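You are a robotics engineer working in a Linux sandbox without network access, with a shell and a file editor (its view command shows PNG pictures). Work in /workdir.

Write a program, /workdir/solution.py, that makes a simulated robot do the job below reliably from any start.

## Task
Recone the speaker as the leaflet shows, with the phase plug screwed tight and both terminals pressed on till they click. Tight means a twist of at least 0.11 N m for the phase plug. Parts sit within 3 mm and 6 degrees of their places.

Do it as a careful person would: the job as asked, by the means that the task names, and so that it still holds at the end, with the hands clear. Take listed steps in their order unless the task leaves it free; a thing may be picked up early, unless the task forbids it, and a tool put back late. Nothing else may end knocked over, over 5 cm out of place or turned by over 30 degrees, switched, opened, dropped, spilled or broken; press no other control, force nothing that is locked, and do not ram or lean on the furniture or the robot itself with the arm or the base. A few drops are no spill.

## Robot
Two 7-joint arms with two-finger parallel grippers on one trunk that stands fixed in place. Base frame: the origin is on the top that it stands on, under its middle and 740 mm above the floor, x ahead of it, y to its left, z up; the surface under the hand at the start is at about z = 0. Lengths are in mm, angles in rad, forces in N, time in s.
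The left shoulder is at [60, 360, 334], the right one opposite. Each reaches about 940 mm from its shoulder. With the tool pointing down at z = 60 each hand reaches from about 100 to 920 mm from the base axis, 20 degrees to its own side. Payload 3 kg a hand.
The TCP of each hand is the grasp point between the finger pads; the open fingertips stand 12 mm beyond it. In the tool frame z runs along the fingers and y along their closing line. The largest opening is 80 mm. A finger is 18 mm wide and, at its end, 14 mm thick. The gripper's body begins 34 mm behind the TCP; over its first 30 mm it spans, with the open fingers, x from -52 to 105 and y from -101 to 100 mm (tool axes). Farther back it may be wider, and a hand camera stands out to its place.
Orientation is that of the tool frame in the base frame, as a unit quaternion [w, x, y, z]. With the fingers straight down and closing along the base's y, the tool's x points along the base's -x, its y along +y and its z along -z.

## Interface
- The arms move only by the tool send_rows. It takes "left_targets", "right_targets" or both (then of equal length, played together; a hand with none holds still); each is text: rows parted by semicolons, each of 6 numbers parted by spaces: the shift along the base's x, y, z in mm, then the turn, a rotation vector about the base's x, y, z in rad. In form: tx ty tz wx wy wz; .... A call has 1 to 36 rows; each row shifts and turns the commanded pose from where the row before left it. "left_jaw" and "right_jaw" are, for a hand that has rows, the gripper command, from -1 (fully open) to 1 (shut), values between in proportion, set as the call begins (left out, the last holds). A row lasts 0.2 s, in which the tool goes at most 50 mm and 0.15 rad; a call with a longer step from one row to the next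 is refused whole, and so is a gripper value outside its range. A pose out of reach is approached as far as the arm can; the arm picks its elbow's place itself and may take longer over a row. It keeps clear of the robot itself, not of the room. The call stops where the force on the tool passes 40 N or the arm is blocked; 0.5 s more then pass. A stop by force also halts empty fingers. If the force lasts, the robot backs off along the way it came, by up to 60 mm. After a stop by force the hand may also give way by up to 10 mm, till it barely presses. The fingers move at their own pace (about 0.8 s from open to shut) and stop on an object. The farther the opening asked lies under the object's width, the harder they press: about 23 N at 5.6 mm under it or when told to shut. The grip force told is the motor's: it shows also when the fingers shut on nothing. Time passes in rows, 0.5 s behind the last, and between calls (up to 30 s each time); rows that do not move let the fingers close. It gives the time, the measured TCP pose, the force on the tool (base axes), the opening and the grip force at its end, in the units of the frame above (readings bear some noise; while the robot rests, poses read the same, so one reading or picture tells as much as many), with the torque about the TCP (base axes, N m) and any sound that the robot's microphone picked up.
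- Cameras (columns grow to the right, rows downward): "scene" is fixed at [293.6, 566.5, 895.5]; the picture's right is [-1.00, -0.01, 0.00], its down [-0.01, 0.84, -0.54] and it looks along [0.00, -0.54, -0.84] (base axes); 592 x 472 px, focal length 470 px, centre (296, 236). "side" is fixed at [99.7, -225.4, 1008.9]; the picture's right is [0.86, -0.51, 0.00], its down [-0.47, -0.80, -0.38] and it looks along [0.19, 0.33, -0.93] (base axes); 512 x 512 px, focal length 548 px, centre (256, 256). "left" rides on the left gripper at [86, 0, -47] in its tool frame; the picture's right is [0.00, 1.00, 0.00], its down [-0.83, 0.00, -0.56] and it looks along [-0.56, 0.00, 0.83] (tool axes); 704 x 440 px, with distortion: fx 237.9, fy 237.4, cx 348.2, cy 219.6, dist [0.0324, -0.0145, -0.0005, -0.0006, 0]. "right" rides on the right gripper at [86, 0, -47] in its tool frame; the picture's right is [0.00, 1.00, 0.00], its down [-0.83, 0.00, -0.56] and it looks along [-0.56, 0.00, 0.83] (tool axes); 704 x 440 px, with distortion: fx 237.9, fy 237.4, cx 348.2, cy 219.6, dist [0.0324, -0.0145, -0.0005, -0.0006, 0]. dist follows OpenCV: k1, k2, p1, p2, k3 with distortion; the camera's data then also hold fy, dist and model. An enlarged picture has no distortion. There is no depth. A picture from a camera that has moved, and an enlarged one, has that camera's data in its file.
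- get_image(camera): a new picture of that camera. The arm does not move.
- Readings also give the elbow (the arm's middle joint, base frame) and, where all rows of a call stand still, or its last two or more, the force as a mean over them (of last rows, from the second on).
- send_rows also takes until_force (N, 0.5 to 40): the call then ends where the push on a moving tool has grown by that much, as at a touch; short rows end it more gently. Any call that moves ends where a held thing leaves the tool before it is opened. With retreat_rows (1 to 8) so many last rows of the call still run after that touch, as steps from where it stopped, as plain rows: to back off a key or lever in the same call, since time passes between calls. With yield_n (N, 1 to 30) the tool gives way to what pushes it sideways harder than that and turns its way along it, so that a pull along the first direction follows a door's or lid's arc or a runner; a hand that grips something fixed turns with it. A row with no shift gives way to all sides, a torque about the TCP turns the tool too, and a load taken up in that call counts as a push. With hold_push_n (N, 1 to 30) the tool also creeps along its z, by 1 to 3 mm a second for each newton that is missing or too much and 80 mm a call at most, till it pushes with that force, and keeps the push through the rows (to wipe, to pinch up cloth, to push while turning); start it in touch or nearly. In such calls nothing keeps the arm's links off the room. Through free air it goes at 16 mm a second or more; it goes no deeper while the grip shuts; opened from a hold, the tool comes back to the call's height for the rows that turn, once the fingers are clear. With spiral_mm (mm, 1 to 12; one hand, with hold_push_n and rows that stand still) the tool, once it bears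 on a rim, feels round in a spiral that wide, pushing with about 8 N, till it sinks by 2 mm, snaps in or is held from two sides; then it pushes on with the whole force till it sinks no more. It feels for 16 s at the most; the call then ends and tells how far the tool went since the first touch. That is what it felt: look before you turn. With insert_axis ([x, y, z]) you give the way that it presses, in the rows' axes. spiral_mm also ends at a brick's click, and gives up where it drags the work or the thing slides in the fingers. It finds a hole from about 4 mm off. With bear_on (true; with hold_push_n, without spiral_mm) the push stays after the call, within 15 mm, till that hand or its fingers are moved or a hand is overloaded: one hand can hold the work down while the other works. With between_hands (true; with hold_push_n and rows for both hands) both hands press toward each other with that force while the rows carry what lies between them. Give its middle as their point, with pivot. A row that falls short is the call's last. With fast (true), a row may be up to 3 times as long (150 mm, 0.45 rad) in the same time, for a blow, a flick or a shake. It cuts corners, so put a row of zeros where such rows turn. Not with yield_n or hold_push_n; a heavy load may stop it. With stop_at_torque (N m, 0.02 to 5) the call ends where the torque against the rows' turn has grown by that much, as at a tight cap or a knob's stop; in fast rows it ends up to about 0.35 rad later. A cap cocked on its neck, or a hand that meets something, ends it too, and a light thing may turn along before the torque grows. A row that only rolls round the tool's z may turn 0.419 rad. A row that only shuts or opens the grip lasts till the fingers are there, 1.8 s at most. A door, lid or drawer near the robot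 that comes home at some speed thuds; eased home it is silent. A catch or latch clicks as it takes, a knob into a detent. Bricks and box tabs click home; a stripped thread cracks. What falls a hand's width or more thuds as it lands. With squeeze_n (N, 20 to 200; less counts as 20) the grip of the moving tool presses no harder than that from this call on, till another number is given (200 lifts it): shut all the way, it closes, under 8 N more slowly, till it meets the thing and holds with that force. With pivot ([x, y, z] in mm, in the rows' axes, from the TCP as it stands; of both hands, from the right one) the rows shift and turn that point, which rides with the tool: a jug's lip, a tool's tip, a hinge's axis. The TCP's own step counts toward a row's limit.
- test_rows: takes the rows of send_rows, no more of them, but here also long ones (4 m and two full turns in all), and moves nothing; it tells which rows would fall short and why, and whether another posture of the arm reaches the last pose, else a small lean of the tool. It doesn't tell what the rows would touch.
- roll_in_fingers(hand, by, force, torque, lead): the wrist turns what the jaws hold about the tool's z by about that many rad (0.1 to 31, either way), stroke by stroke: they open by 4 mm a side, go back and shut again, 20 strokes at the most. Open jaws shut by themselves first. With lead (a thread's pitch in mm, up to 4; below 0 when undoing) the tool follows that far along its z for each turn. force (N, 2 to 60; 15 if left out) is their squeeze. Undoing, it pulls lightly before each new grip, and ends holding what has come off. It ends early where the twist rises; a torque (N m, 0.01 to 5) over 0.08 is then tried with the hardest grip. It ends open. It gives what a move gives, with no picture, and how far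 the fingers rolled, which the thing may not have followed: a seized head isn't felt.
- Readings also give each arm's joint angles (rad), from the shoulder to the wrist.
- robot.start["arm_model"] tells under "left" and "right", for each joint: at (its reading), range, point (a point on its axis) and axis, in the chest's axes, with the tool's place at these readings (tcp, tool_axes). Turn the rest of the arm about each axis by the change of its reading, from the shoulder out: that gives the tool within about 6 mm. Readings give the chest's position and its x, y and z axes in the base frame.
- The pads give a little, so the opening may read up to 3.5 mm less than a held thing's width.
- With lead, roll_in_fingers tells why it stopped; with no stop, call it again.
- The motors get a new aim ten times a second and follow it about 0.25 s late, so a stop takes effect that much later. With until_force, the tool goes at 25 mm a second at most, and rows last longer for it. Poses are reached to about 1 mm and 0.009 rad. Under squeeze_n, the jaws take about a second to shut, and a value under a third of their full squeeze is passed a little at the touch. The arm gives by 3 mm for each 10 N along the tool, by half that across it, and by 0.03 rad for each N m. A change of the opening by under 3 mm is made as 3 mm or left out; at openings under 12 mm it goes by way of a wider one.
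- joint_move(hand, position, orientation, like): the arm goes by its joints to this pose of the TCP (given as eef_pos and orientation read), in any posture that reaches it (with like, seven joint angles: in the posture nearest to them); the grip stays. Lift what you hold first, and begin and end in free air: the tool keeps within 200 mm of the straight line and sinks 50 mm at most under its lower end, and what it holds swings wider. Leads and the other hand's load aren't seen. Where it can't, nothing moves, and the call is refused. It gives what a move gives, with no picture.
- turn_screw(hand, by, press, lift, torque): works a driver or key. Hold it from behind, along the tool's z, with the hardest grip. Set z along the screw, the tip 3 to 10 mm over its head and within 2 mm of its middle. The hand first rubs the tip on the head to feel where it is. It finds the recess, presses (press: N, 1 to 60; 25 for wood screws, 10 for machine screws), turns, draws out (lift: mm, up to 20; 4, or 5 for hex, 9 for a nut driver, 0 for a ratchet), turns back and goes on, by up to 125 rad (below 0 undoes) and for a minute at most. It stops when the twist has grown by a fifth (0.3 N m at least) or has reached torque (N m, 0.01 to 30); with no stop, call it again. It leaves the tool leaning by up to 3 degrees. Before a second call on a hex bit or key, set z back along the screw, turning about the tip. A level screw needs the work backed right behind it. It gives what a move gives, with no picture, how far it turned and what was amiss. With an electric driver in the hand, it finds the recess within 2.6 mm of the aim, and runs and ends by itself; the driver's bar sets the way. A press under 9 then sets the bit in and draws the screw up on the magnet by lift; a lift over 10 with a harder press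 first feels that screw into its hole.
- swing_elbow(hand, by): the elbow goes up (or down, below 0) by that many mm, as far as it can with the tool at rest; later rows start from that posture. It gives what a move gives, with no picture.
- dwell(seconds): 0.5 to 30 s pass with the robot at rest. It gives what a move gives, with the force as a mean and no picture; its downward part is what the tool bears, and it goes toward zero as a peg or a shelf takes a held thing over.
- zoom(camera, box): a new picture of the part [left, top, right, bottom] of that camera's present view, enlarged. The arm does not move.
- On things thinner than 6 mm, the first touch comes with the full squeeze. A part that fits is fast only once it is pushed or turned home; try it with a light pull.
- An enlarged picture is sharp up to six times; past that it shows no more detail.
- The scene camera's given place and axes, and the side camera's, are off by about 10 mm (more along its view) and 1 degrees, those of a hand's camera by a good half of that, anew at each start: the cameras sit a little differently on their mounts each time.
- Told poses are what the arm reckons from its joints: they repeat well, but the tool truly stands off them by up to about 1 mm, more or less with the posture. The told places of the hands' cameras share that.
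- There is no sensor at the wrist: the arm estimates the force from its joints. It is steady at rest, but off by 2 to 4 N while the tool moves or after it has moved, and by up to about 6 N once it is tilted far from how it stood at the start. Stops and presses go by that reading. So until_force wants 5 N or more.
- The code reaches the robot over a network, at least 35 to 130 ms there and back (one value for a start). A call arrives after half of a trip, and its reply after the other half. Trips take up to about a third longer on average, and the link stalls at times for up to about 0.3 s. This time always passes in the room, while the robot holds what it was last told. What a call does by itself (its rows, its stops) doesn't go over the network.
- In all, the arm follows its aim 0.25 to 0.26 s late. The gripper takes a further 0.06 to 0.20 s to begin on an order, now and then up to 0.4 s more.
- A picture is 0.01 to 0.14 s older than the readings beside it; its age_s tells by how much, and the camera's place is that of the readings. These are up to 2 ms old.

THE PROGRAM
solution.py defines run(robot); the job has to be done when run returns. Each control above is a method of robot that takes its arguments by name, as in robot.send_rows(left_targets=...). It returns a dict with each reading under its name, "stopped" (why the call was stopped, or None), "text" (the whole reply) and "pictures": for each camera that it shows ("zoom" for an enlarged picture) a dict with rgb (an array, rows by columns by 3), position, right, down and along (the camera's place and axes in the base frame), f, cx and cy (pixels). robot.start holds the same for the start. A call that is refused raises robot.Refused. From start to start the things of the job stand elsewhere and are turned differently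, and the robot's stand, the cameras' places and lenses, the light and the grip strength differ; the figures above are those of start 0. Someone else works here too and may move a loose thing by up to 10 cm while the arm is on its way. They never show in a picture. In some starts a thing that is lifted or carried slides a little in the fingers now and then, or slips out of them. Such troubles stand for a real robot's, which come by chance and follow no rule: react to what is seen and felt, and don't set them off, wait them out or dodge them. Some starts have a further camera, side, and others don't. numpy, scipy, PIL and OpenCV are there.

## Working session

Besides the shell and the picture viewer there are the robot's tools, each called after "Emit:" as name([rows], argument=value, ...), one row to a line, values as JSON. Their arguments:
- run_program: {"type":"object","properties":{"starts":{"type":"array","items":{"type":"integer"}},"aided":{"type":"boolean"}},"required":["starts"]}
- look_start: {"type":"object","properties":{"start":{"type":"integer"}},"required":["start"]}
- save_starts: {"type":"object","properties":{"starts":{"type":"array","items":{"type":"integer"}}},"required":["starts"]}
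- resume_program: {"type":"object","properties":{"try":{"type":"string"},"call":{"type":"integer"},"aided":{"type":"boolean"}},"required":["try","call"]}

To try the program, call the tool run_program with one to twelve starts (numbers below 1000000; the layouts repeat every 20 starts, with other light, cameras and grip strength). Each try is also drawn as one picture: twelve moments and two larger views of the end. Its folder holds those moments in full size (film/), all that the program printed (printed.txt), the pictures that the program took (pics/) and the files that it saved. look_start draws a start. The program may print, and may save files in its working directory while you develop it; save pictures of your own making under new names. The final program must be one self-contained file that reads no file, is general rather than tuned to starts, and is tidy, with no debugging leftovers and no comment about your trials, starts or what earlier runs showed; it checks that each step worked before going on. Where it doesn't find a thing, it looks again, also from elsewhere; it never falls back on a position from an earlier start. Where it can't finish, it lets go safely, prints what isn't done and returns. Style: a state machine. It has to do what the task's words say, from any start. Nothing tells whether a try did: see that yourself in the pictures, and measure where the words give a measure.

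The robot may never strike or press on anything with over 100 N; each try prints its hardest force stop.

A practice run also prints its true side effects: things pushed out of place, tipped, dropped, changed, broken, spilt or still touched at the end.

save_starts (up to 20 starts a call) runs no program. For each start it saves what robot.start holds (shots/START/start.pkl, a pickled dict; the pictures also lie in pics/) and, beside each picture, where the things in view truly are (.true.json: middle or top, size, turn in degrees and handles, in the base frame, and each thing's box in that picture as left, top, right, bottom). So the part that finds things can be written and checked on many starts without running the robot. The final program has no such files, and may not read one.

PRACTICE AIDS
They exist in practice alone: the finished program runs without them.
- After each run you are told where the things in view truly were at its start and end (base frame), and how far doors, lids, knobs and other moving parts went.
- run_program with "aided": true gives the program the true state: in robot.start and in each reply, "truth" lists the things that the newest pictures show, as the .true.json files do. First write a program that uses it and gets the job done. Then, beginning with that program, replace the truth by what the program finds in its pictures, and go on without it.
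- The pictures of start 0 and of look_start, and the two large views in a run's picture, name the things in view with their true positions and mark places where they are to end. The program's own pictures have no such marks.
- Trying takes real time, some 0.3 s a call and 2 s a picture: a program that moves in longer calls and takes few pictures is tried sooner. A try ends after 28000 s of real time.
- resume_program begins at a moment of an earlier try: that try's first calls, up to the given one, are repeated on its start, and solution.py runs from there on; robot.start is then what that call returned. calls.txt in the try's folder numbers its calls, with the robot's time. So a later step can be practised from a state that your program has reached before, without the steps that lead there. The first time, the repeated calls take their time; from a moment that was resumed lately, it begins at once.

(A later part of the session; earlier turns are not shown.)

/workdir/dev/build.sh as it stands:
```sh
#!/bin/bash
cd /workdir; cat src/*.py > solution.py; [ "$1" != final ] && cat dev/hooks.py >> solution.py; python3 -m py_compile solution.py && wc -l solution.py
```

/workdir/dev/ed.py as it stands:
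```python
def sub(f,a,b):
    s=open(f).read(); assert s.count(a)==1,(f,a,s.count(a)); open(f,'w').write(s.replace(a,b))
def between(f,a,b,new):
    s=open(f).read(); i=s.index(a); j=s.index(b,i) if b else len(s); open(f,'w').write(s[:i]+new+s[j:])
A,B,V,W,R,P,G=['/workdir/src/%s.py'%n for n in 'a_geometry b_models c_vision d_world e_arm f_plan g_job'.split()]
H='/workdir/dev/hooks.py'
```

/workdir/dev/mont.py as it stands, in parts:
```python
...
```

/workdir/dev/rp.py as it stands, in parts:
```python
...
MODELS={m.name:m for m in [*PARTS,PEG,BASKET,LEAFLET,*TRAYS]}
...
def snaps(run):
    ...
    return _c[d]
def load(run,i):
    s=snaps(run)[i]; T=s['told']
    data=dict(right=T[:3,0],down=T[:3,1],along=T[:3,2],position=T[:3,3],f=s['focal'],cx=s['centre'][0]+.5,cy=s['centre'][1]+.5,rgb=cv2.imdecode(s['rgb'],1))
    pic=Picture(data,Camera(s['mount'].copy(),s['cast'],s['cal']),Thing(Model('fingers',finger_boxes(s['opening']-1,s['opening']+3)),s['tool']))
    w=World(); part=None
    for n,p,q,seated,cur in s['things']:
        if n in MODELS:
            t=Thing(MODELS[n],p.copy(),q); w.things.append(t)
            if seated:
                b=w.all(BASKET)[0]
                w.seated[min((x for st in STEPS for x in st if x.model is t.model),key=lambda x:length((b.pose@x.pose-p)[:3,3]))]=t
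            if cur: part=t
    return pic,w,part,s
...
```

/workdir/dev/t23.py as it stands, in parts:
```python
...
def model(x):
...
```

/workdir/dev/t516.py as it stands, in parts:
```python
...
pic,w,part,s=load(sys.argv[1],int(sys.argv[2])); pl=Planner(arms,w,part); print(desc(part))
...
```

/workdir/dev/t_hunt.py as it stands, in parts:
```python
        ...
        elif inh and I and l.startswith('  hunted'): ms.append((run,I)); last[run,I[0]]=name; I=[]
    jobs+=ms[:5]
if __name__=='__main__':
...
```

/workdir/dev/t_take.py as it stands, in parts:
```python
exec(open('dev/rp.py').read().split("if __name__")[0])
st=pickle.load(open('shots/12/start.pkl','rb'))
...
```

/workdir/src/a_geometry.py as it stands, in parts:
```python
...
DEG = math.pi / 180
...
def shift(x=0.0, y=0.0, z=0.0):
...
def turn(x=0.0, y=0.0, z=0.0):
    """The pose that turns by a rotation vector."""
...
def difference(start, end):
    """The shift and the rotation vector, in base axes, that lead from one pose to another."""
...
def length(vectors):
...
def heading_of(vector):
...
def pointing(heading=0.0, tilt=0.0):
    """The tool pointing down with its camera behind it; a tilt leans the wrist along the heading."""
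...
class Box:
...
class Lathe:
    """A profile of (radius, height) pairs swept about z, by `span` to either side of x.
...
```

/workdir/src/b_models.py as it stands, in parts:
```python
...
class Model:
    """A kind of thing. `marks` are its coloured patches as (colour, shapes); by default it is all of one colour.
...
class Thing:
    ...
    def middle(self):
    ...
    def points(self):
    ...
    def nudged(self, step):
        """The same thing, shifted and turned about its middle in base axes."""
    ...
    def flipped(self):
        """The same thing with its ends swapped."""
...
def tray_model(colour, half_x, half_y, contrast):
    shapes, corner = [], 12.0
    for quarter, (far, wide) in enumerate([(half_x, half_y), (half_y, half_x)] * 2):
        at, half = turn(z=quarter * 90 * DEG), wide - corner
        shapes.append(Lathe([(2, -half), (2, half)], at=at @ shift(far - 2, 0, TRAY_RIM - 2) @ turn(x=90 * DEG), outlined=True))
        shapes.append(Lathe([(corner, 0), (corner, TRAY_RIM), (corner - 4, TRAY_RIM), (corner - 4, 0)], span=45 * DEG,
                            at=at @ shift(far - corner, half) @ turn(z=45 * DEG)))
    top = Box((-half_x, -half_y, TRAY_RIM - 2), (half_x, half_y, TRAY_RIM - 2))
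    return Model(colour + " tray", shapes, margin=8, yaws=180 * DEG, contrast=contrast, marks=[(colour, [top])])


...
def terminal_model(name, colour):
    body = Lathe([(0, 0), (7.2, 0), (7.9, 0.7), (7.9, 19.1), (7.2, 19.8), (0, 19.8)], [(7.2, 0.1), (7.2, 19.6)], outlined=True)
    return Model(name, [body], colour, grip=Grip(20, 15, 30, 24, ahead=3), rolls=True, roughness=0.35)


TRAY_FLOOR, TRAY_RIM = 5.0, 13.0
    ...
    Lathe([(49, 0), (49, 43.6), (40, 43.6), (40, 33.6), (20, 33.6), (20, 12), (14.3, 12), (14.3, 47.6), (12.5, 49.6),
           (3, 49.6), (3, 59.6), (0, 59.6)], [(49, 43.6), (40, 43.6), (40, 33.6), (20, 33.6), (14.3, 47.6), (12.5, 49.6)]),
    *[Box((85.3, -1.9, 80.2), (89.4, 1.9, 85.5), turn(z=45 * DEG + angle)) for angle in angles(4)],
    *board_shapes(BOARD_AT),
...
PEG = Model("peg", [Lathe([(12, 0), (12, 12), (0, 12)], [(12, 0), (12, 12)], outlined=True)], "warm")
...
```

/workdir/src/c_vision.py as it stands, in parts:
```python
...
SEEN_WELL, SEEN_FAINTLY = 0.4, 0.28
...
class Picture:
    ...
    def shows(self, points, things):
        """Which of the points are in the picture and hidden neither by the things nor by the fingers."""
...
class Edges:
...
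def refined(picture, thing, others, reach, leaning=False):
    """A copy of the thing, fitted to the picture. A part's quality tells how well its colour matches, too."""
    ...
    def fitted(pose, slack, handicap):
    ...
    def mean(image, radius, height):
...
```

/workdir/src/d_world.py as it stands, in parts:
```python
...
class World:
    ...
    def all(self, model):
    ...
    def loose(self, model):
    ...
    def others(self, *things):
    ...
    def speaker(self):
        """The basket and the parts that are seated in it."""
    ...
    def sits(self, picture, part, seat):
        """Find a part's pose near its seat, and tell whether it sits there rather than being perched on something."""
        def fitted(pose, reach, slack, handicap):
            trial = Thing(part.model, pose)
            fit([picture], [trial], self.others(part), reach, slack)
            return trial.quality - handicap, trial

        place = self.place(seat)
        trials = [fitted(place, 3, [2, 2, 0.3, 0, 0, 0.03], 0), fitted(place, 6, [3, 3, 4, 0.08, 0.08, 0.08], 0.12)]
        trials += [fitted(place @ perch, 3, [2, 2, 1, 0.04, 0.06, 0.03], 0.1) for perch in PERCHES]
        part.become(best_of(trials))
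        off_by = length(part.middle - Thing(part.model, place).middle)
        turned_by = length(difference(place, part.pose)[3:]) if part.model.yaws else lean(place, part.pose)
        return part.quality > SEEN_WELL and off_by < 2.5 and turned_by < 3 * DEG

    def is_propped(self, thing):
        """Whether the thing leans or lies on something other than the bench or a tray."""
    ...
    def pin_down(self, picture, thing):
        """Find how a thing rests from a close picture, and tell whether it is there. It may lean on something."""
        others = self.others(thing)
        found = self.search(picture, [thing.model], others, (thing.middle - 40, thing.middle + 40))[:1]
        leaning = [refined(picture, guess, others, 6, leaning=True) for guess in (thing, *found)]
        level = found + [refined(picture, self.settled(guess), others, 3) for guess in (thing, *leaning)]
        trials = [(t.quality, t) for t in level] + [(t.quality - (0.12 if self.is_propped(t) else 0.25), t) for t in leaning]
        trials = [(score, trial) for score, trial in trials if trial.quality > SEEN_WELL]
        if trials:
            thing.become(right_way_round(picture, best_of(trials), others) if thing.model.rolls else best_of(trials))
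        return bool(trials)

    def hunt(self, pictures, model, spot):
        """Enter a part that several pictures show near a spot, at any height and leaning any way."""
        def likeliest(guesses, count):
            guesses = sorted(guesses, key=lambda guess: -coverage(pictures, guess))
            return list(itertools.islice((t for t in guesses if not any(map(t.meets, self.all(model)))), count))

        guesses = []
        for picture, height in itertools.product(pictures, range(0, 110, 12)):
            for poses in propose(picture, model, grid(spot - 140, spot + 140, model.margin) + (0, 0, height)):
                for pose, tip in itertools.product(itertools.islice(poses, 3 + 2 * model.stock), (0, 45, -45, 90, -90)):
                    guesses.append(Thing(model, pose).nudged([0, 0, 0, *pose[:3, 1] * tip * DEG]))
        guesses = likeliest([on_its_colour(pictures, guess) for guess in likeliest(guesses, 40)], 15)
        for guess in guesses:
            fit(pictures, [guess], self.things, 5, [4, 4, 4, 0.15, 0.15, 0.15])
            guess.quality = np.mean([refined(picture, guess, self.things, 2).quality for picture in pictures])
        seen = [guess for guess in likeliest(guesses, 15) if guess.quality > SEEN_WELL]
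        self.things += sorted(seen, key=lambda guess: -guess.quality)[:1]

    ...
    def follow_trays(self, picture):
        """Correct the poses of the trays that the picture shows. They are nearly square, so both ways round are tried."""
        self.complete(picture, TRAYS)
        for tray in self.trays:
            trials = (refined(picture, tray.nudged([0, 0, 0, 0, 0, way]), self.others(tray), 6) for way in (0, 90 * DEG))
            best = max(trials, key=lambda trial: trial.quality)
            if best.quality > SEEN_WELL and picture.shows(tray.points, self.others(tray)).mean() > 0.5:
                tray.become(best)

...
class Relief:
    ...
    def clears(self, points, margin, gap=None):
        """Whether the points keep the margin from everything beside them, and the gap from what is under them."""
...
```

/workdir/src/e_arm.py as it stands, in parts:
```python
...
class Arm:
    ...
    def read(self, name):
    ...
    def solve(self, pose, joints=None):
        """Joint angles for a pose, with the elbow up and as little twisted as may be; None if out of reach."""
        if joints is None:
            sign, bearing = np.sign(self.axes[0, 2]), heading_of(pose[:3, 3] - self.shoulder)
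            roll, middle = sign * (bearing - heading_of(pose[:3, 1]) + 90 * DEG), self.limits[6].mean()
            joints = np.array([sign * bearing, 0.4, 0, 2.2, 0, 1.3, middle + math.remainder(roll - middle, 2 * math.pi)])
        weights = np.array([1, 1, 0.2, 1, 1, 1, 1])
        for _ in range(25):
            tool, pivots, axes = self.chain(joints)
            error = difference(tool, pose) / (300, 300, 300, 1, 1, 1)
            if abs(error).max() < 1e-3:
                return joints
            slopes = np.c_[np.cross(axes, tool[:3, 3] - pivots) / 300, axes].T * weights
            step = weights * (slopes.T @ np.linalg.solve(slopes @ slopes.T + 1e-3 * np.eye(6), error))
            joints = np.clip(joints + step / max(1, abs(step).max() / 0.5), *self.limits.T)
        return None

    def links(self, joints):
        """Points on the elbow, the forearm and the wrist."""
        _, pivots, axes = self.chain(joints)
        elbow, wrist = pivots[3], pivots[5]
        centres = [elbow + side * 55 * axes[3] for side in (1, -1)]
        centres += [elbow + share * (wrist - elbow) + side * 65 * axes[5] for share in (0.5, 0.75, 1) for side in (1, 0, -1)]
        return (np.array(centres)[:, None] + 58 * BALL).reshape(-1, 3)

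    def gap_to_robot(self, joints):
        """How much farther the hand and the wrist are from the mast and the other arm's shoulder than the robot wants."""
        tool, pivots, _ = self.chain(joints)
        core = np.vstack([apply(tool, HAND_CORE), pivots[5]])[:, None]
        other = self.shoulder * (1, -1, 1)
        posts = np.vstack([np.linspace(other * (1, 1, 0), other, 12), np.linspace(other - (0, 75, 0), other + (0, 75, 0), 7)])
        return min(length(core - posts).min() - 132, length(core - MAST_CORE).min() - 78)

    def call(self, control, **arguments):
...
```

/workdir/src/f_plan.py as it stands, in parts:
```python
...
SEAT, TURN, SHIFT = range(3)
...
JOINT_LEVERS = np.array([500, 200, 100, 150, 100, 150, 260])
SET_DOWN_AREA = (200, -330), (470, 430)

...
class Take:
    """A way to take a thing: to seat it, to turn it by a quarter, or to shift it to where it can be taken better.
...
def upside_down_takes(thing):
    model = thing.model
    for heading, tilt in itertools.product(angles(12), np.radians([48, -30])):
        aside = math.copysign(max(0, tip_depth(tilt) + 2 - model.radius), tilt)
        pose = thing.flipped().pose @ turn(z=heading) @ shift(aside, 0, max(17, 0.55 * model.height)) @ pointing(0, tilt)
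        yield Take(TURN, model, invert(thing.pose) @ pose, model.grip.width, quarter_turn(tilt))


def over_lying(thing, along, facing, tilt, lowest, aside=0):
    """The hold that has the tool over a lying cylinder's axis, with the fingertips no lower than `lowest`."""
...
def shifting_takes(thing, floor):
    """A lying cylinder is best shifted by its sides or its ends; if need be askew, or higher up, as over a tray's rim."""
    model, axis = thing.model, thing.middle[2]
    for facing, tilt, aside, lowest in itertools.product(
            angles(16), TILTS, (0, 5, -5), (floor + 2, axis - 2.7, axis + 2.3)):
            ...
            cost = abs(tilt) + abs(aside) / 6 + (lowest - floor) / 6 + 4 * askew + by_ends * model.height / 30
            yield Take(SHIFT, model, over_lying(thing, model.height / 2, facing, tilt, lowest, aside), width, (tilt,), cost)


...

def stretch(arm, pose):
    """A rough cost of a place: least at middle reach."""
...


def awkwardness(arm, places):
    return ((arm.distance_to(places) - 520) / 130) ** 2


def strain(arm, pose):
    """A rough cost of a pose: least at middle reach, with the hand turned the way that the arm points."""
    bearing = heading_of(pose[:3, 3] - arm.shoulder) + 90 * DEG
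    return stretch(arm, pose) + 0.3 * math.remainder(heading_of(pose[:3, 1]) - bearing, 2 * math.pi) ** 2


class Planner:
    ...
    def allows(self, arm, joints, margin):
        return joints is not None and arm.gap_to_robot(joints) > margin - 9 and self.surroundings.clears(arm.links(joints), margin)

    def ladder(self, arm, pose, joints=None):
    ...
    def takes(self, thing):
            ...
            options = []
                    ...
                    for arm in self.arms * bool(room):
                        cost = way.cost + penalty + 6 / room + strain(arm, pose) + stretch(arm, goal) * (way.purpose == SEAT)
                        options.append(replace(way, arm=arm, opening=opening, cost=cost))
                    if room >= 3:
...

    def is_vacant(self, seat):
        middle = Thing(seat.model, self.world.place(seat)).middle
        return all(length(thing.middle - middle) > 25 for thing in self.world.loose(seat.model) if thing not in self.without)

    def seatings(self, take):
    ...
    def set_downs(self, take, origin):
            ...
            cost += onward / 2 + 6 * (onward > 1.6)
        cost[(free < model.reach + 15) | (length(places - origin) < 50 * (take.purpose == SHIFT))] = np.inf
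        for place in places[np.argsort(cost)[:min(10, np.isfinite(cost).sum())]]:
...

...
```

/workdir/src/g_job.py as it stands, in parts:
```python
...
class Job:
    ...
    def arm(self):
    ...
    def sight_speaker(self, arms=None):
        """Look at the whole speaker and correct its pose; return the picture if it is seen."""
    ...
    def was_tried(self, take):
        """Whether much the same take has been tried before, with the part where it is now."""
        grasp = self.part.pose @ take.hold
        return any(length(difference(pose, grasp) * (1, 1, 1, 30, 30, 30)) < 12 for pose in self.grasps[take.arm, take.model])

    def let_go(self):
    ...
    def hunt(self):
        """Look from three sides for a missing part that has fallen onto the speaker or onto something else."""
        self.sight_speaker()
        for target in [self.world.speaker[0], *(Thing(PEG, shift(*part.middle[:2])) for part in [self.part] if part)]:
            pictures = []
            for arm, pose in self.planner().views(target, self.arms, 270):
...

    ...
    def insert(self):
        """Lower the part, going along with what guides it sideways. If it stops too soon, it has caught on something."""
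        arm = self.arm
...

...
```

```bash
cd /workdir; python3 - <<'E'
exec(open('dev/ed.py').read())
sub('dev/rp.py',"        if n in MODELS:\n","        if n=='cloth': w.things.append(Thing(Model('cloth',[Box((-100,-85,0),(100,85,70),drawn=False)]),p))\n        if n in MODELS:\n")
E
python3 dev/t516.py 032_start519 48 | tail -8;  python3 - <<'E'
import pickle
S=pickle.load(open('runs/032_start519/snaps.pkl','rb'))
for n,p,q,a,b in S[48]['things'][3:]: print(n,p[:3,3].round(0),round(q,2))
E
```

```text
X [273. 177.  50.] h175 t20 r0 [5.  5.8] [True, False] [False, False]
30.064763428305902 [34.5  34.8  35.09 38.66 39.25 43.49 55.5  55.5  65.09 68.66 75.79 85.5 ] [[260. 390.   0.]
 [260. 420.   0.]
 [230. 390.   0.]
 [200. 390.   0.]
 [200. 420.   0.]
 [230. 420.   0.]]
[] 5.664010763168335
basket [357. -35.   0.] 0.66
leaflet [502.  60.   0.] 0.58
green tray [335. 211.  -0.] 0.78
cream tray [ 332. -273.    0.] 0.73
cloth [416. 444.   0.] 0.0
spider [ 394. -211.    5.] 0.79
black terminal [ 102. -197.    8.] 0.77
cone [357. 232.   5.] 0.8
phase plug [245. 194.   4.] 0.69
gasket [ 377. -327.    5.] 0.63
gasket [ 324. -326.    5.] 0.62
gasket [ 269. -326.    5.] 0.62
red terminal [ 266. -198.   13.] 0.48
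gasket [ 431. -327.    5.] 0.63
voice coil [274. 193.  52.] 0.74
```

```bash
cd /workdir; cat > /tmp/e.py <<'E'
exec(open('dev/ed.py').read())
sub(P,"(free < model.reach + 15)","(free < model.reach + 5)")
sub(P,"SET_DOWN_AREA = (200, -330), (470, 430)","SET_DOWN_AREA = (170, -420), (530, 430)")
sub(W,'''        seen = [guess for guess in likeliest(guesses, 15) if guess.quality > SEEN_WELL]
''','''        seen = [guess for guess in likeliest(guesses, 15) if guess.quality > SEEN_WELL and guess.points[:, 2].min() > -4]
''')
sub(G,'''        """Look from three sides for a missing part that has fallen onto the speaker or onto something else."""
        self.sight_speaker()
        for target in [self.world.speaker[0], *(Thing(PEG, shift(*part.middle[:2])) for part in [self.part] if part)]:
''','''        """Look from three sides for a missing part that leans on something, where it last was and on the speaker."""
        self.sight_speaker()
        for target in [*(Thing(PEG, shift(*part.middle[:2])) for part in [self.part] if part), self.world.speaker[0]]:
''')
E
python3 /tmp/e.py; python3 dev/t516.py 032_start516 53 | tail -1; python3 dev/t516.py 032_start519 48 | tail -1; sed -i 's/jobs+=ms\[:5\]/jobs+=ms[:6]/' dev/t_hunt.py;  timeout 500 python3 dev/t_hunt.py 032_start50[03] | cut -c1-200
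```

```text
[('X', 'left', '[339. -49.  32.] h-76 t5 r-4'), ('X', 'left', '[339. -48.  32.] h-62 t22 r-8'), ('X', 'left', '[339. -48.  32.] h-76 t20 r-4')] 0.2877836227416992
[('X', 'right', '[273. 177.  48.] h-5 t0 r-0'), ('X', 'right', '[273. 177.  50.] h-5 t20 r-0'), ('X', 'right', '[273. 177.  48.] h175 t0 r0')] 0.21400165557861328
500 36 [351.  61.] 3s spider[402.5 -84.3  19. ] z[  0   0 100] q0.79 err[ 0. -0. -0.] tilt0 Sr[402. -84.  31.] h75 t-0 r-0 w40
500 51 [350.  63.] 3s spider[402.3 -84.2  19.2] z[  0   0 100] q0.79 err[ 0. -0.  0.] tilt0 Sr[402. -84.  31.] h77 t-0 r-0 w40
500 78 [350.  63.] 3s none; true [([352.0, 274.0, 22.0], 5), ([610.0, 75.0, 133.0], 0)]
500 81 [349. 283.] 3s cone[352.7 274.4  21.7] z[ -1  -8 100] q0.78 err[ 1.  0. -0.] tilt5 Sr[353. 273.  41.] h59 t-4 r2 w48
500 163 [349.  64.] 5s none; true [([307.0, -102.0, 15.0], 0)]
500 166 [ 308. -100.] 5s none; true [([307.0, -102.0, 15.0], 0)]
503 91 [353.  59.] 8s none; true [([210.0, 334.0, 24.0], 66)]
503 106 [352.  56.] 9s none; true [([210.0, 334.0, 24.0], 66)]
503 118 [352.  60.] 8s none; true [([210.0, 334.0, 24.0], 66)]
```

```bash
cd /workdir; dev/build.sh final; awk 'length>120{print FILENAME":"FNR":"length}' src/*.py | tr '\n' ' '; python3 - <<'E'
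import ast,re,collections
s=open('solution.py').read(); t=ast.parse(s)
names=set()
for n in ast.walk(t):
    if isinstance(n,(ast.FunctionDef,ast.ClassDef)): names.add(n.name)
    if isinstance(n,ast.Name) and isinstance(n.ctx,ast.Store): names.add(n.id)
    if isinstance(n,ast.Attribute) and isinstance(n.ctx,ast.Store): names.add(n.attr)
    if isinstance(n,ast.alias): names.add(n.asname or n.name)
    if isinstance(n,ast.arg): names.add(n.arg)
print([n for n in names if len(re.findall(r'\b'+n+r'\b',s))<2])
E
python3 -m pyflakes solution.py 2>&1 | head; sed -n 1,209p src/a_geometry.py
```

```text
1842 solution.py
src/b_models.py:125:128 src/b_models.py:143:127 src/b_models.py:157:123 src/d_world.py:147:125 src/d_world.py:168:121 src/d_world.py:218:122 src/d_world.py:221:121 src/e_arm.py:83:121 src/e_arm.py:100:125 src/e_arm.py:104:122 src/e_arm.py:108:126 src/f_plan.py:77:121 src/f_plan.py:96:122 src/f_plan.py:106:124 src/f_plan.py:147:131 src/f_plan.py:225:125 src/f_plan.py:237:125 src/g_job.py:126:126 src/g_job.py:303:121 ['run', '__post_init__']
python3.13: No module named pyflakes
"""Recone a loudspeaker with a two-armed robot.

Everything is found with the hand cameras: a search by colour proposes poses, and a fit of the
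thing's edges makes them exact. A state machine (class Job) then takes the leaflet's steps in
order: find the part, pick it, stand it up if it lies, seat it, fasten it, and check it.

Lengths are in mm and angles in rad. A pose is a 4 x 4 matrix, in the base frame unless said otherwise.
"""
import itertools
import math
from collections import Counter, defaultdict
from dataclasses import dataclass, field, replace
from functools import cache, cached_property

import cv2
import numpy as np

DEG = math.pi / 180


# ---------------------------------------------------------------------------------------------
# Poses
# ---------------------------------------------------------------------------------------------

def shift(x=0.0, y=0.0, z=0.0):
    pose = np.eye(4)
    pose[:3, 3] = x, y, z
    return pose


def turn(x=0.0, y=0.0, z=0.0):
    """The pose that turns by a rotation vector."""
    pose = np.eye(4)
    pose[:3, :3] = cv2.Rodrigues(np.array([x, y, z], float))[0]
    return pose


def nudge(step):
    """The pose made of a shift and a rotation vector."""
    return shift(*step[:3]) @ turn(*step[3:])


def rotation_between(start, end):
    """The rotation vector of the least turn that takes one direction to another."""
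    axis = np.cross(start, end)
    return axis * math.atan2(length(axis), start @ end) / max(length(axis), 1e-12)


def raised(pose, height):
    return shift(z=height) @ pose


def invert(pose):
    return np.linalg.inv(pose)


def apply(pose, points):
    return np.asarray(points, float) @ pose[:3, :3].T + pose[:3, 3]


def difference(start, end):
    """The shift and the rotation vector, in base axes, that lead from one pose to another."""
    rotation = cv2.Rodrigues(end[:3, :3] @ start[:3, :3].T)[0].ravel()
    return np.r_[end[:3, 3] - start[:3, 3], rotation]


def length(vectors):
    return np.linalg.norm(vectors, axis=-1)


def lean(pose, other=np.eye(4)):
    """The angle between the z axes of two poses."""
    return math.acos(np.clip(pose[:3, 2] @ other[:3, 2], -1, 1))


def angles(count, span=2 * math.pi):
    return np.arange(count) * span / count


def heading_of(vector):
    return math.atan2(vector[1], vector[0])


def grid(low, high, spacing):
    """Points (x, y, 0) that fill a rectangle, in rows of equal y."""
    x, y = np.meshgrid(np.arange(low[0], high[0], spacing), np.arange(low[1], high[1], spacing))
    return np.dstack([x, y, 0.0 * x])


def from_quaternion(w, x, y, z):
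    size = math.hypot(x, y, z)
    return turn(*np.array([x, y, z]) * 2 * math.atan2(size, w) / max(size, 1e-12))


def to_quaternion(pose):
    vector = difference(np.eye(4), pose)[3:]
    angle = length(vector)
    return [math.cos(angle / 2)] + (vector * math.sin(angle / 2) / max(angle, 1e-12)).tolist()


def pointing(heading=0.0, tilt=0.0):
    """The tool pointing down with its camera behind it; a tilt leans the wrist along the heading."""
    return turn(z=heading) @ turn(y=tilt) @ np.diag([-1.0, 1.0, -1.0, 1.0])


# ---------------------------------------------------------------------------------------------
# Shapes. Each tells its surface points, the edges seen from an eye, and what it hides.
# ---------------------------------------------------------------------------------------------

class Box:
    def __init__(self, low, high, at=np.eye(4), drawn=True):
        self.low, self.high = np.minimum(low, high).astype(float), np.maximum(low, high).astype(float)
        self.at, self.back, self.drawn = at, invert(at), drawn

    def _ticks(self, axis, spacing):
        count = int((self.high[axis] - self.low[axis]) / spacing) + 2
        return np.linspace(self.low[axis], self.high[axis], count)

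    def surface(self, spacing):
        faces = []
        for axis in range(3):
            ticks = [self._ticks(i, math.inf if i == axis else spacing) for i in range(3)]
            faces.append(np.stack(np.meshgrid(*ticks), -1).reshape(-1, 3))
        return apply(self.at, np.vstack(faces))

    def edges(self, eye, spacing):
        points, tangents = [np.empty((0, 3))], [np.empty((0, 3))]
        for axis in range(3):
            size = self.high[axis] - self.low[axis]
            if self.drawn and size > 2.5:
                ticks = [self._ticks(i, min(spacing, size / 3.5) if i == axis else math.inf) for i in range(3)]
                ticks[axis] = (ticks[axis][1:] + ticks[axis][:-1]) / 2
                points.append(np.stack(np.meshgrid(*ticks), -1).reshape(-1, 3))
                tangents.append(np.tile(self.at[:3, axis], (len(points[-1]), 1)))
        return apply(self.at, np.vstack(points)), np.vstack(tangents)

    def hides(self, points, eye):
        points = apply(self.back, points)
        rays = apply(self.back, eye) - points + 1e-9
        near, far = (self.low + 0.05 - points) / rays, (self.high - 0.05 - points) / rays
        enter, leave = np.minimum(near, far).max(1), np.maximum(near, far).min(1)
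        return (leave > np.maximum(enter, 1 / length(rays))) & (enter < 1)


class Lathe:
    """A profile of (radius, height) pairs swept about z, by `span` to either side of x.

    `rings` are the circles that show as edges; `outlined` adds the silhouette of the walls.
    """

    def __init__(self, profile, rings=(), at=np.eye(4), span=math.pi, outlined=False):
        self.profile, self.rings = np.array(profile, float), rings
        self.at, self.back, self.span, self.outlined = at, invert(at), span, outlined
        self.along = np.diff(self.profile, axis=0)
        self.normal = self.along[:, ::-1] * [1, -1] / length(self.along)[:, None]
        self.level = (self.normal * self.profile[:-1]).sum(1)

    def _sections(self, spacing):
        """Points along the profile, with the number of the segment that each lies on."""
        counts = (length(self.along) / spacing).astype(int) + 1
        segment = np.repeat(np.arange(len(counts)), counts)
        share = np.concatenate([(np.arange(n) + 0.5) / n for n in counts])
        return self.profile[segment] + share[:, None] * self.along[segment], segment

    def _ring(self, radius, height, spacing):
        count = max(12, int(2 * self.span * radius / spacing))
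        angle = ((np.arange(count) + 0.5) / count * 2 - 1) * self.span
        cos, sin = np.cos(angle), np.sin(angle)
        return np.c_[radius * cos, radius * sin, np.full(count, height)], np.c_[-sin, cos, 0 * cos]

    def surface(self, spacing):
        sections = np.vstack([self._sections(spacing)[0], self.profile])
        return apply(self.at, np.vstack([self._ring(r, z, spacing)[0] for r, z in sections]))

    def edges(self, eye, spacing):
        found = [(np.empty((0, 3)), np.empty((0, 3)))] + [self._ring(r, z, spacing) for r, z in self.rings]
        if self.outlined:
            eye = apply(self.back, eye)
            sections, segment = self._sections(spacing)
            outward, upward = self.normal[segment].T
            cos = (self.level[segment] - upward * eye[2]) / (outward * math.hypot(*eye[:2]) + 1e-9)
            for side in (1, -1):
                angle = heading_of(eye) + side * np.arccos(np.clip(cos, -1, 1))
                radial = np.c_[np.cos(angle), np.sin(angle)]
                points = np.c_[radial * sections[:, :1], sections[:, 1]]
                tangents = np.cross(np.c_[radial * outward[:, None], upward], eye - points)
                found.append((points[abs(cos) < 1], (tangents / length(tangents)[:, None])[abs(cos) < 1]))
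        points, tangents = map(np.vstack, zip(*found))
        return apply(self.at, points), tangents @ self.at[:3, :3].T

    def hides(self, points, eye):
        points = apply(self.back, points)
        rays = apply(self.back, eye) - points
        reach = length(rays)[:, None]
        (x, y, z), (dx, dy, dz) = points.T[:, :, None], (rays / reach).T[:, :, None]
        outward, upward = self.normal.T
        start, rate = self.level - upward * z, -upward * dz
        a = outward ** 2 * (dx * dx + dy * dy) - rate ** 2 + 1e-14
        b = outward ** 2 * (x * dx + y * dy) - start * rate
        c = outward ** 2 * (x * x + y * y) - start ** 2
        root = np.sqrt(np.maximum(b * b - a * c, 0))
        hidden = np.zeros(len(points), bool)
        for t in ((-b - root) / a, (-b + root) / a):
            radius = np.hypot(x + t * dx, y + t * dy)
            dr, dh = radius - self.profile[:-1, 0], z + t * dz - self.profile[:-1, 1]
            share = (dr * self.along[:, 0] + dh * self.along[:, 1]) / (self.along ** 2).sum(1)
            hit = (t > 1.5) & (t < reach) & (abs(share - 0.5) <= 0.5) & (abs(dr * outward + dh * upward) < 1e-3)
            hidden |= (hit & (x + t * dx >= radius * math.cos(self.span))).any(1)
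        return hidden
```

```bash
cd /workdir; cat > /tmp/e.py <<'E'
exec(open('dev/ed.py').read())
sub(B,'''        shapes.append(Lathe([(2, -half), (2, half)], at=at @ shift(far - 2, 0, TRAY_RIM - 2) @ turn(x=90 * DEG), outlined=True))
''','''        along_rim = at @ shift(far - 2, 0, TRAY_RIM - 2) @ turn(x=90 * DEG)
        shapes.append(Lathe([(2, -half), (2, half)], at=along_rim, outlined=True))
''')
sub(B,'''(7.2, 19.8), (0, 19.8)], [(7.2, 0.1), (7.2, 19.6)], outlined=True)''','''(7.2, 19.8), (0, 19.8)],
                 [(7.2, 0.1), (7.2, 19.6)], outlined=True)''')
sub(B,'''           (3, 49.6), (3, 59.6), (0, 59.6)], [(49, 43.6),''','''           (3, 49.6), (3, 59.6), (0, 59.6)],
          [(49, 43.6),''')
sub(W,'''        trials = [fitted(place, 3, [2, 2, 0.3, 0, 0, 0.03], 0), fitted(place, 6, [3, 3, 4, 0.08, 0.08, 0.08], 0.12)]
''','''        trials = [fitted(place, 3, [2, 2, 0.3, 0, 0, 0.03], 0), fitted(place, 6, [3, 3, 4, 0.08, 0.08, 0.08], 0.12)]
''')
sub(W,'''        trials = [(t.quality, t) for t in level] + [(t.quality - (0.12 if self.is_propped(t) else 0.25), t) for t in leaning]
''','''        trials = [(trial.quality, trial) for trial in level]
        trials += [(trial.quality - (0.12 if self.is_propped(trial) else 0.25), trial) for trial in leaning]
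''')
sub(W,'''        seen = [guess for guess in likeliest(guesses, 15) if guess.quality > SEEN_WELL and guess.points[:, 2].min() > -4]
''','''        seen = [t for t in likeliest(guesses, 15) if t.quality > SEEN_WELL and t.points[:, 2].min() > -4]
''')
sub(W,'"""Correct the poses of the trays that the picture shows. They are nearly square, so both ways round are tried."""','"""Correct the poses of the trays in the picture. They are nearly square, so both ways round are tried."""')
sub(W,'''            trials = (refined(picture, tray.nudged([0, 0, 0, 0, 0, way]), self.others(tray), 6) for way in (0, 90 * DEG))
            best = max(trials, key=lambda trial: trial.quality)
            if best.quality > SEEN_WELL and picture.shows(tray.points, self.others(tray)).mean() > 0.5:
''','''            others = self.others(tray)
            trials = (refined(picture, tray.nudged([0, 0, 0, 0, 0, way]), others, 6) for way in (0, 90 * DEG))
            best = max(trials, key=lambda trial: trial.quality)
            if best.quality > SEEN_WELL and picture.shows(tray.points, others).mean() > 0.5:
''')
sub(R,'''            joints = np.array([sign * bearing, 0.4, 0, 2.2, 0, 1.3, middle + math.remainder(roll - middle, 2 * math.pi)])
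''','''            roll = middle + math.remainder(roll - middle, 2 * math.pi)
            joints = np.array([sign * bearing, 0.4, 0, 2.2, 0, 1.3, roll])
''')
sub(R,'''        centres += [elbow + share * (wrist - elbow) + side * 65 * axes[5] for share in (0.5, 0.75, 1) for side in (1, 0, -1)]
''','''        centres += [elbow + share * (wrist - elbow) + side * 65 * axes[5]
                    for share in (0.5, 0.75, 1) for side in (1, 0, -1)]
''')
sub(R,'''"""How much farther the hand and the wrist are from the mast and the other arm's shoulder than the robot wants."""''','''"""The room that the hand and the wrist have to spare from the mast and from the other arm's shoulder."""''')
sub(R,'''        posts = np.vstack([np.linspace(other * (1, 1, 0), other, 12), np.linspace(other - (0, 75, 0), other + (0, 75, 0), 7)])
''','''        posts = np.vstack([np.linspace(other * (1, 1, 0), other, 12),
                           np.linspace(other - (0, 75, 0), other + (0, 75, 0), 7)])
''')
sub(P,'''        pose = thing.flipped().pose @ turn(z=heading) @ shift(aside, 0, max(17, 0.55 * model.height)) @ pointing(0, tilt)
''','''        spot = shift(aside, 0, max(17, 0.55 * model.height))
        pose = thing.flipped().pose @ turn(z=heading) @ spot @ pointing(0, tilt)
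''')
sub(P,'''"""A lying cylinder is best shifted by its sides or its ends; if need be askew, or higher up, as over a tray's rim."""''','''"""A lying cylinder is best shifted by its sides or its ends; if need be askew, or higher up over a rim."""''')
sub(P,'''            yield Take(SHIFT, model, over_lying(thing, model.height / 2, facing, tilt, lowest, aside), width, (tilt,), cost)
''','''            hold = over_lying(thing, model.height / 2, facing, tilt, lowest, aside)
            yield Take(SHIFT, model, hold, width, (tilt,), cost)
''')
sub(P,'''        return joints is not None and arm.gap_to_robot(joints) > margin - 9 and self.surroundings.clears(arm.links(joints), margin)
''','''        """Whether the arm has such a posture, and keeps the margin in it from the robot and the things."""
        return (joints is not None and arm.gap_to_robot(joints) > margin - 9
                and self.surroundings.clears(arm.links(joints), margin))
''')
sub(P,'''                        cost = way.cost + penalty + 6 / room + strain(arm, pose) + stretch(arm, goal) * (way.purpose == SEAT)
''','''                        at_seat = stretch(arm, goal) * (way.purpose == SEAT)
                        cost = way.cost + penalty + 6 / room + strain(arm, pose) + at_seat
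''')
sub(P,'''        return all(length(thing.middle - middle) > 25 for thing in self.world.loose(seat.model) if thing not in self.without)
''','''        rivals = [thing for thing in self.world.loose(seat.model) if thing not in self.without]
        return all(length(thing.middle - middle) > 25 for thing in rivals)
''')
sub(G,'''        grasp = self.part.pose @ take.hold
        return any(length(difference(pose, grasp) * (1, 1, 1, 30, 30, 30)) < 12 for pose in self.grasps[take.arm, take.model])
''','''        grasp, earlier = self.part.pose @ take.hold, self.grasps[take.arm, take.model]
        return any(length(difference(pose, grasp) * (1, 1, 1, 30, 30, 30)) < 12 for pose in earlier)
''')
sub(G,'"""Lower the part, going along with what guides it sideways. If it stops too soon, it has caught on something."""','"""Lower the part, going along with what guides it sideways. If it stops too soon, it has caught."""')
sub(P,'''def awkwardness(arm, places):
''','''def awkwardness(arm, places):
    """A rough cost of each place to work at: least at middle reach."""
''')
between(P,'def stretch(arm, pose):','def awkwardness','')
s=open(P).read()
s=s.replace("stretch(arm, goal) *","0.6 * awkwardness(arm, goal[:3, 3]) *").replace('''    return stretch(arm, pose) + 0.3 * math.remainder(heading_of(pose[:3, 1]) - bearing, 2 * math.pi) ** 2''','''    twist = math.remainder(heading_of(pose[:3, 1]) - bearing, 2 * math.pi)
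    return 0.6 * awkwardness(arm, pose[:3, 3]) + 0.3 * twist ** 2''')
open(P,'w').write(s)
E
python3 /tmp/e.py; awk 'length>120{print FILENAME":"FNR":"length}' src/*.py; grep -n "stretch" src/*; sed -n 1,72p src/b_models.py; dev/build.sh; python3 dev/p_off.py "[16]" | cut -c1-200
```

```text
# ---------------------------------------------------------------------------------------------
# The things of the job. A part's origin is at its foot and its z axis points up when it is seated.
# ---------------------------------------------------------------------------------------------

@dataclass(frozen=True)
class Grip:
    """How a part is taken from above: the tool's height over its foot, the fingers' openings, and how far
    the part stands ahead of the pads' middle."""
    height: float
    width: float
    approach: float
    release: float
    ahead: float = 0.0


@dataclass(eq=False)
class Model:
    """A kind of thing. `marks` are its coloured patches as (colour, shapes); by default it is all of one colour.
    `contrast` is how clearly its edges show at best."""
    name: str
    shapes: list
    colour: str = None
    margin: float = 3.0
    yaws: float = 0.0
    stock: int = 1
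    grip: Grip = None
    rolls: bool = False
    roughness: float = 0.25
    contrast: float = 1.0
    marks: list = None

    def __post_init__(self):
        self.marks = self.marks or [(self.colour, self.shapes)]
        self.surface = np.vstack([shape.surface(1.5) for shape in self.shapes])
        self.sparse = self.surface[::len(self.surface) // 600 + 1]
        self.height = self.surface[:, 2].max()
        self.radius = length(self.surface[:, :2]).max()
        self.reach = length(self.surface - (0, 0, self.height / 2)).max()

    @cached_property
    def marked(self):
        """Points all over the first mark."""
        return np.vstack([shape.surface(self.radius / 8) for shape in self.marks[0][1]])

    @cached_property
    def rests(self):
        """The ways in which it rests on a flat top: (pose, the range of turns that look different, probes)."""
        rests = [(np.eye(4), self.yaws)]
        if self.rolls:
            rests.append((shift(-self.height / 2, 0, self.radius) @ turn(y=90 * DEG), 360 * DEG))
        return [(pose, yaws, [self._probes(shapes, pose) for _, shapes in self.marks]) for pose, yaws in rests]

    def _probes(self, shapes, pose):
        """Points just inside and just outside of the shapes' outline, seen from above."""
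        points = apply(pose, np.vstack([shape.surface(1.0) for shape in shapes]))
        corner = points[:, :2].min(0) - 5
        cells = np.rint((points[:, :2] - corner) * 2).astype(int)
        mask = np.zeros(cells.max(0)[::-1] + 10, np.uint8)
        mask[cells[:, 1], cells[:, 0]] = 1
        mask = cv2.morphologyEx(mask, cv2.MORPH_CLOSE, np.ones((4, 4), np.uint8))
        outline = max(cv2.findContours(mask, cv2.RETR_EXTERNAL, cv2.CHAIN_APPROX_NONE)[0], key=len)[:, 0] / 2
        chosen = np.linspace(0, len(outline), 32, endpoint=False).astype(int)
        inward = (np.roll(outline, -5, 0) - np.roll(outline, 5, 0))[chosen, ::-1] * [1, -1]
        inward = np.c_[inward / length(inward)[:, None], np.zeros(len(chosen))]
        rim = np.array([(*xy, points[length(points[:, :2] - xy) < 2.5, 2].mean()) for xy in outline[chosen] + corner])
        return np.array([rim + self.margin * inward, rim - self.margin * inward])


@dataclass(eq=False)
class Thing:
1946 solution.py
16 0 5s bla Xl(126 -115 h-18 t-0) r6 | bla Tl(286 -144 h-60 t-24) r6 | red Xl(202 -95 h168 t20) r3 | red Tl(266 -146 h-150 t-24) r6
16 1 4s bla Tl(133 -117 h-18 t42) r3 | red Xl(202 -95 h168 t20) r3 | red Tl(253 -150 h-180 t42) r3
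```

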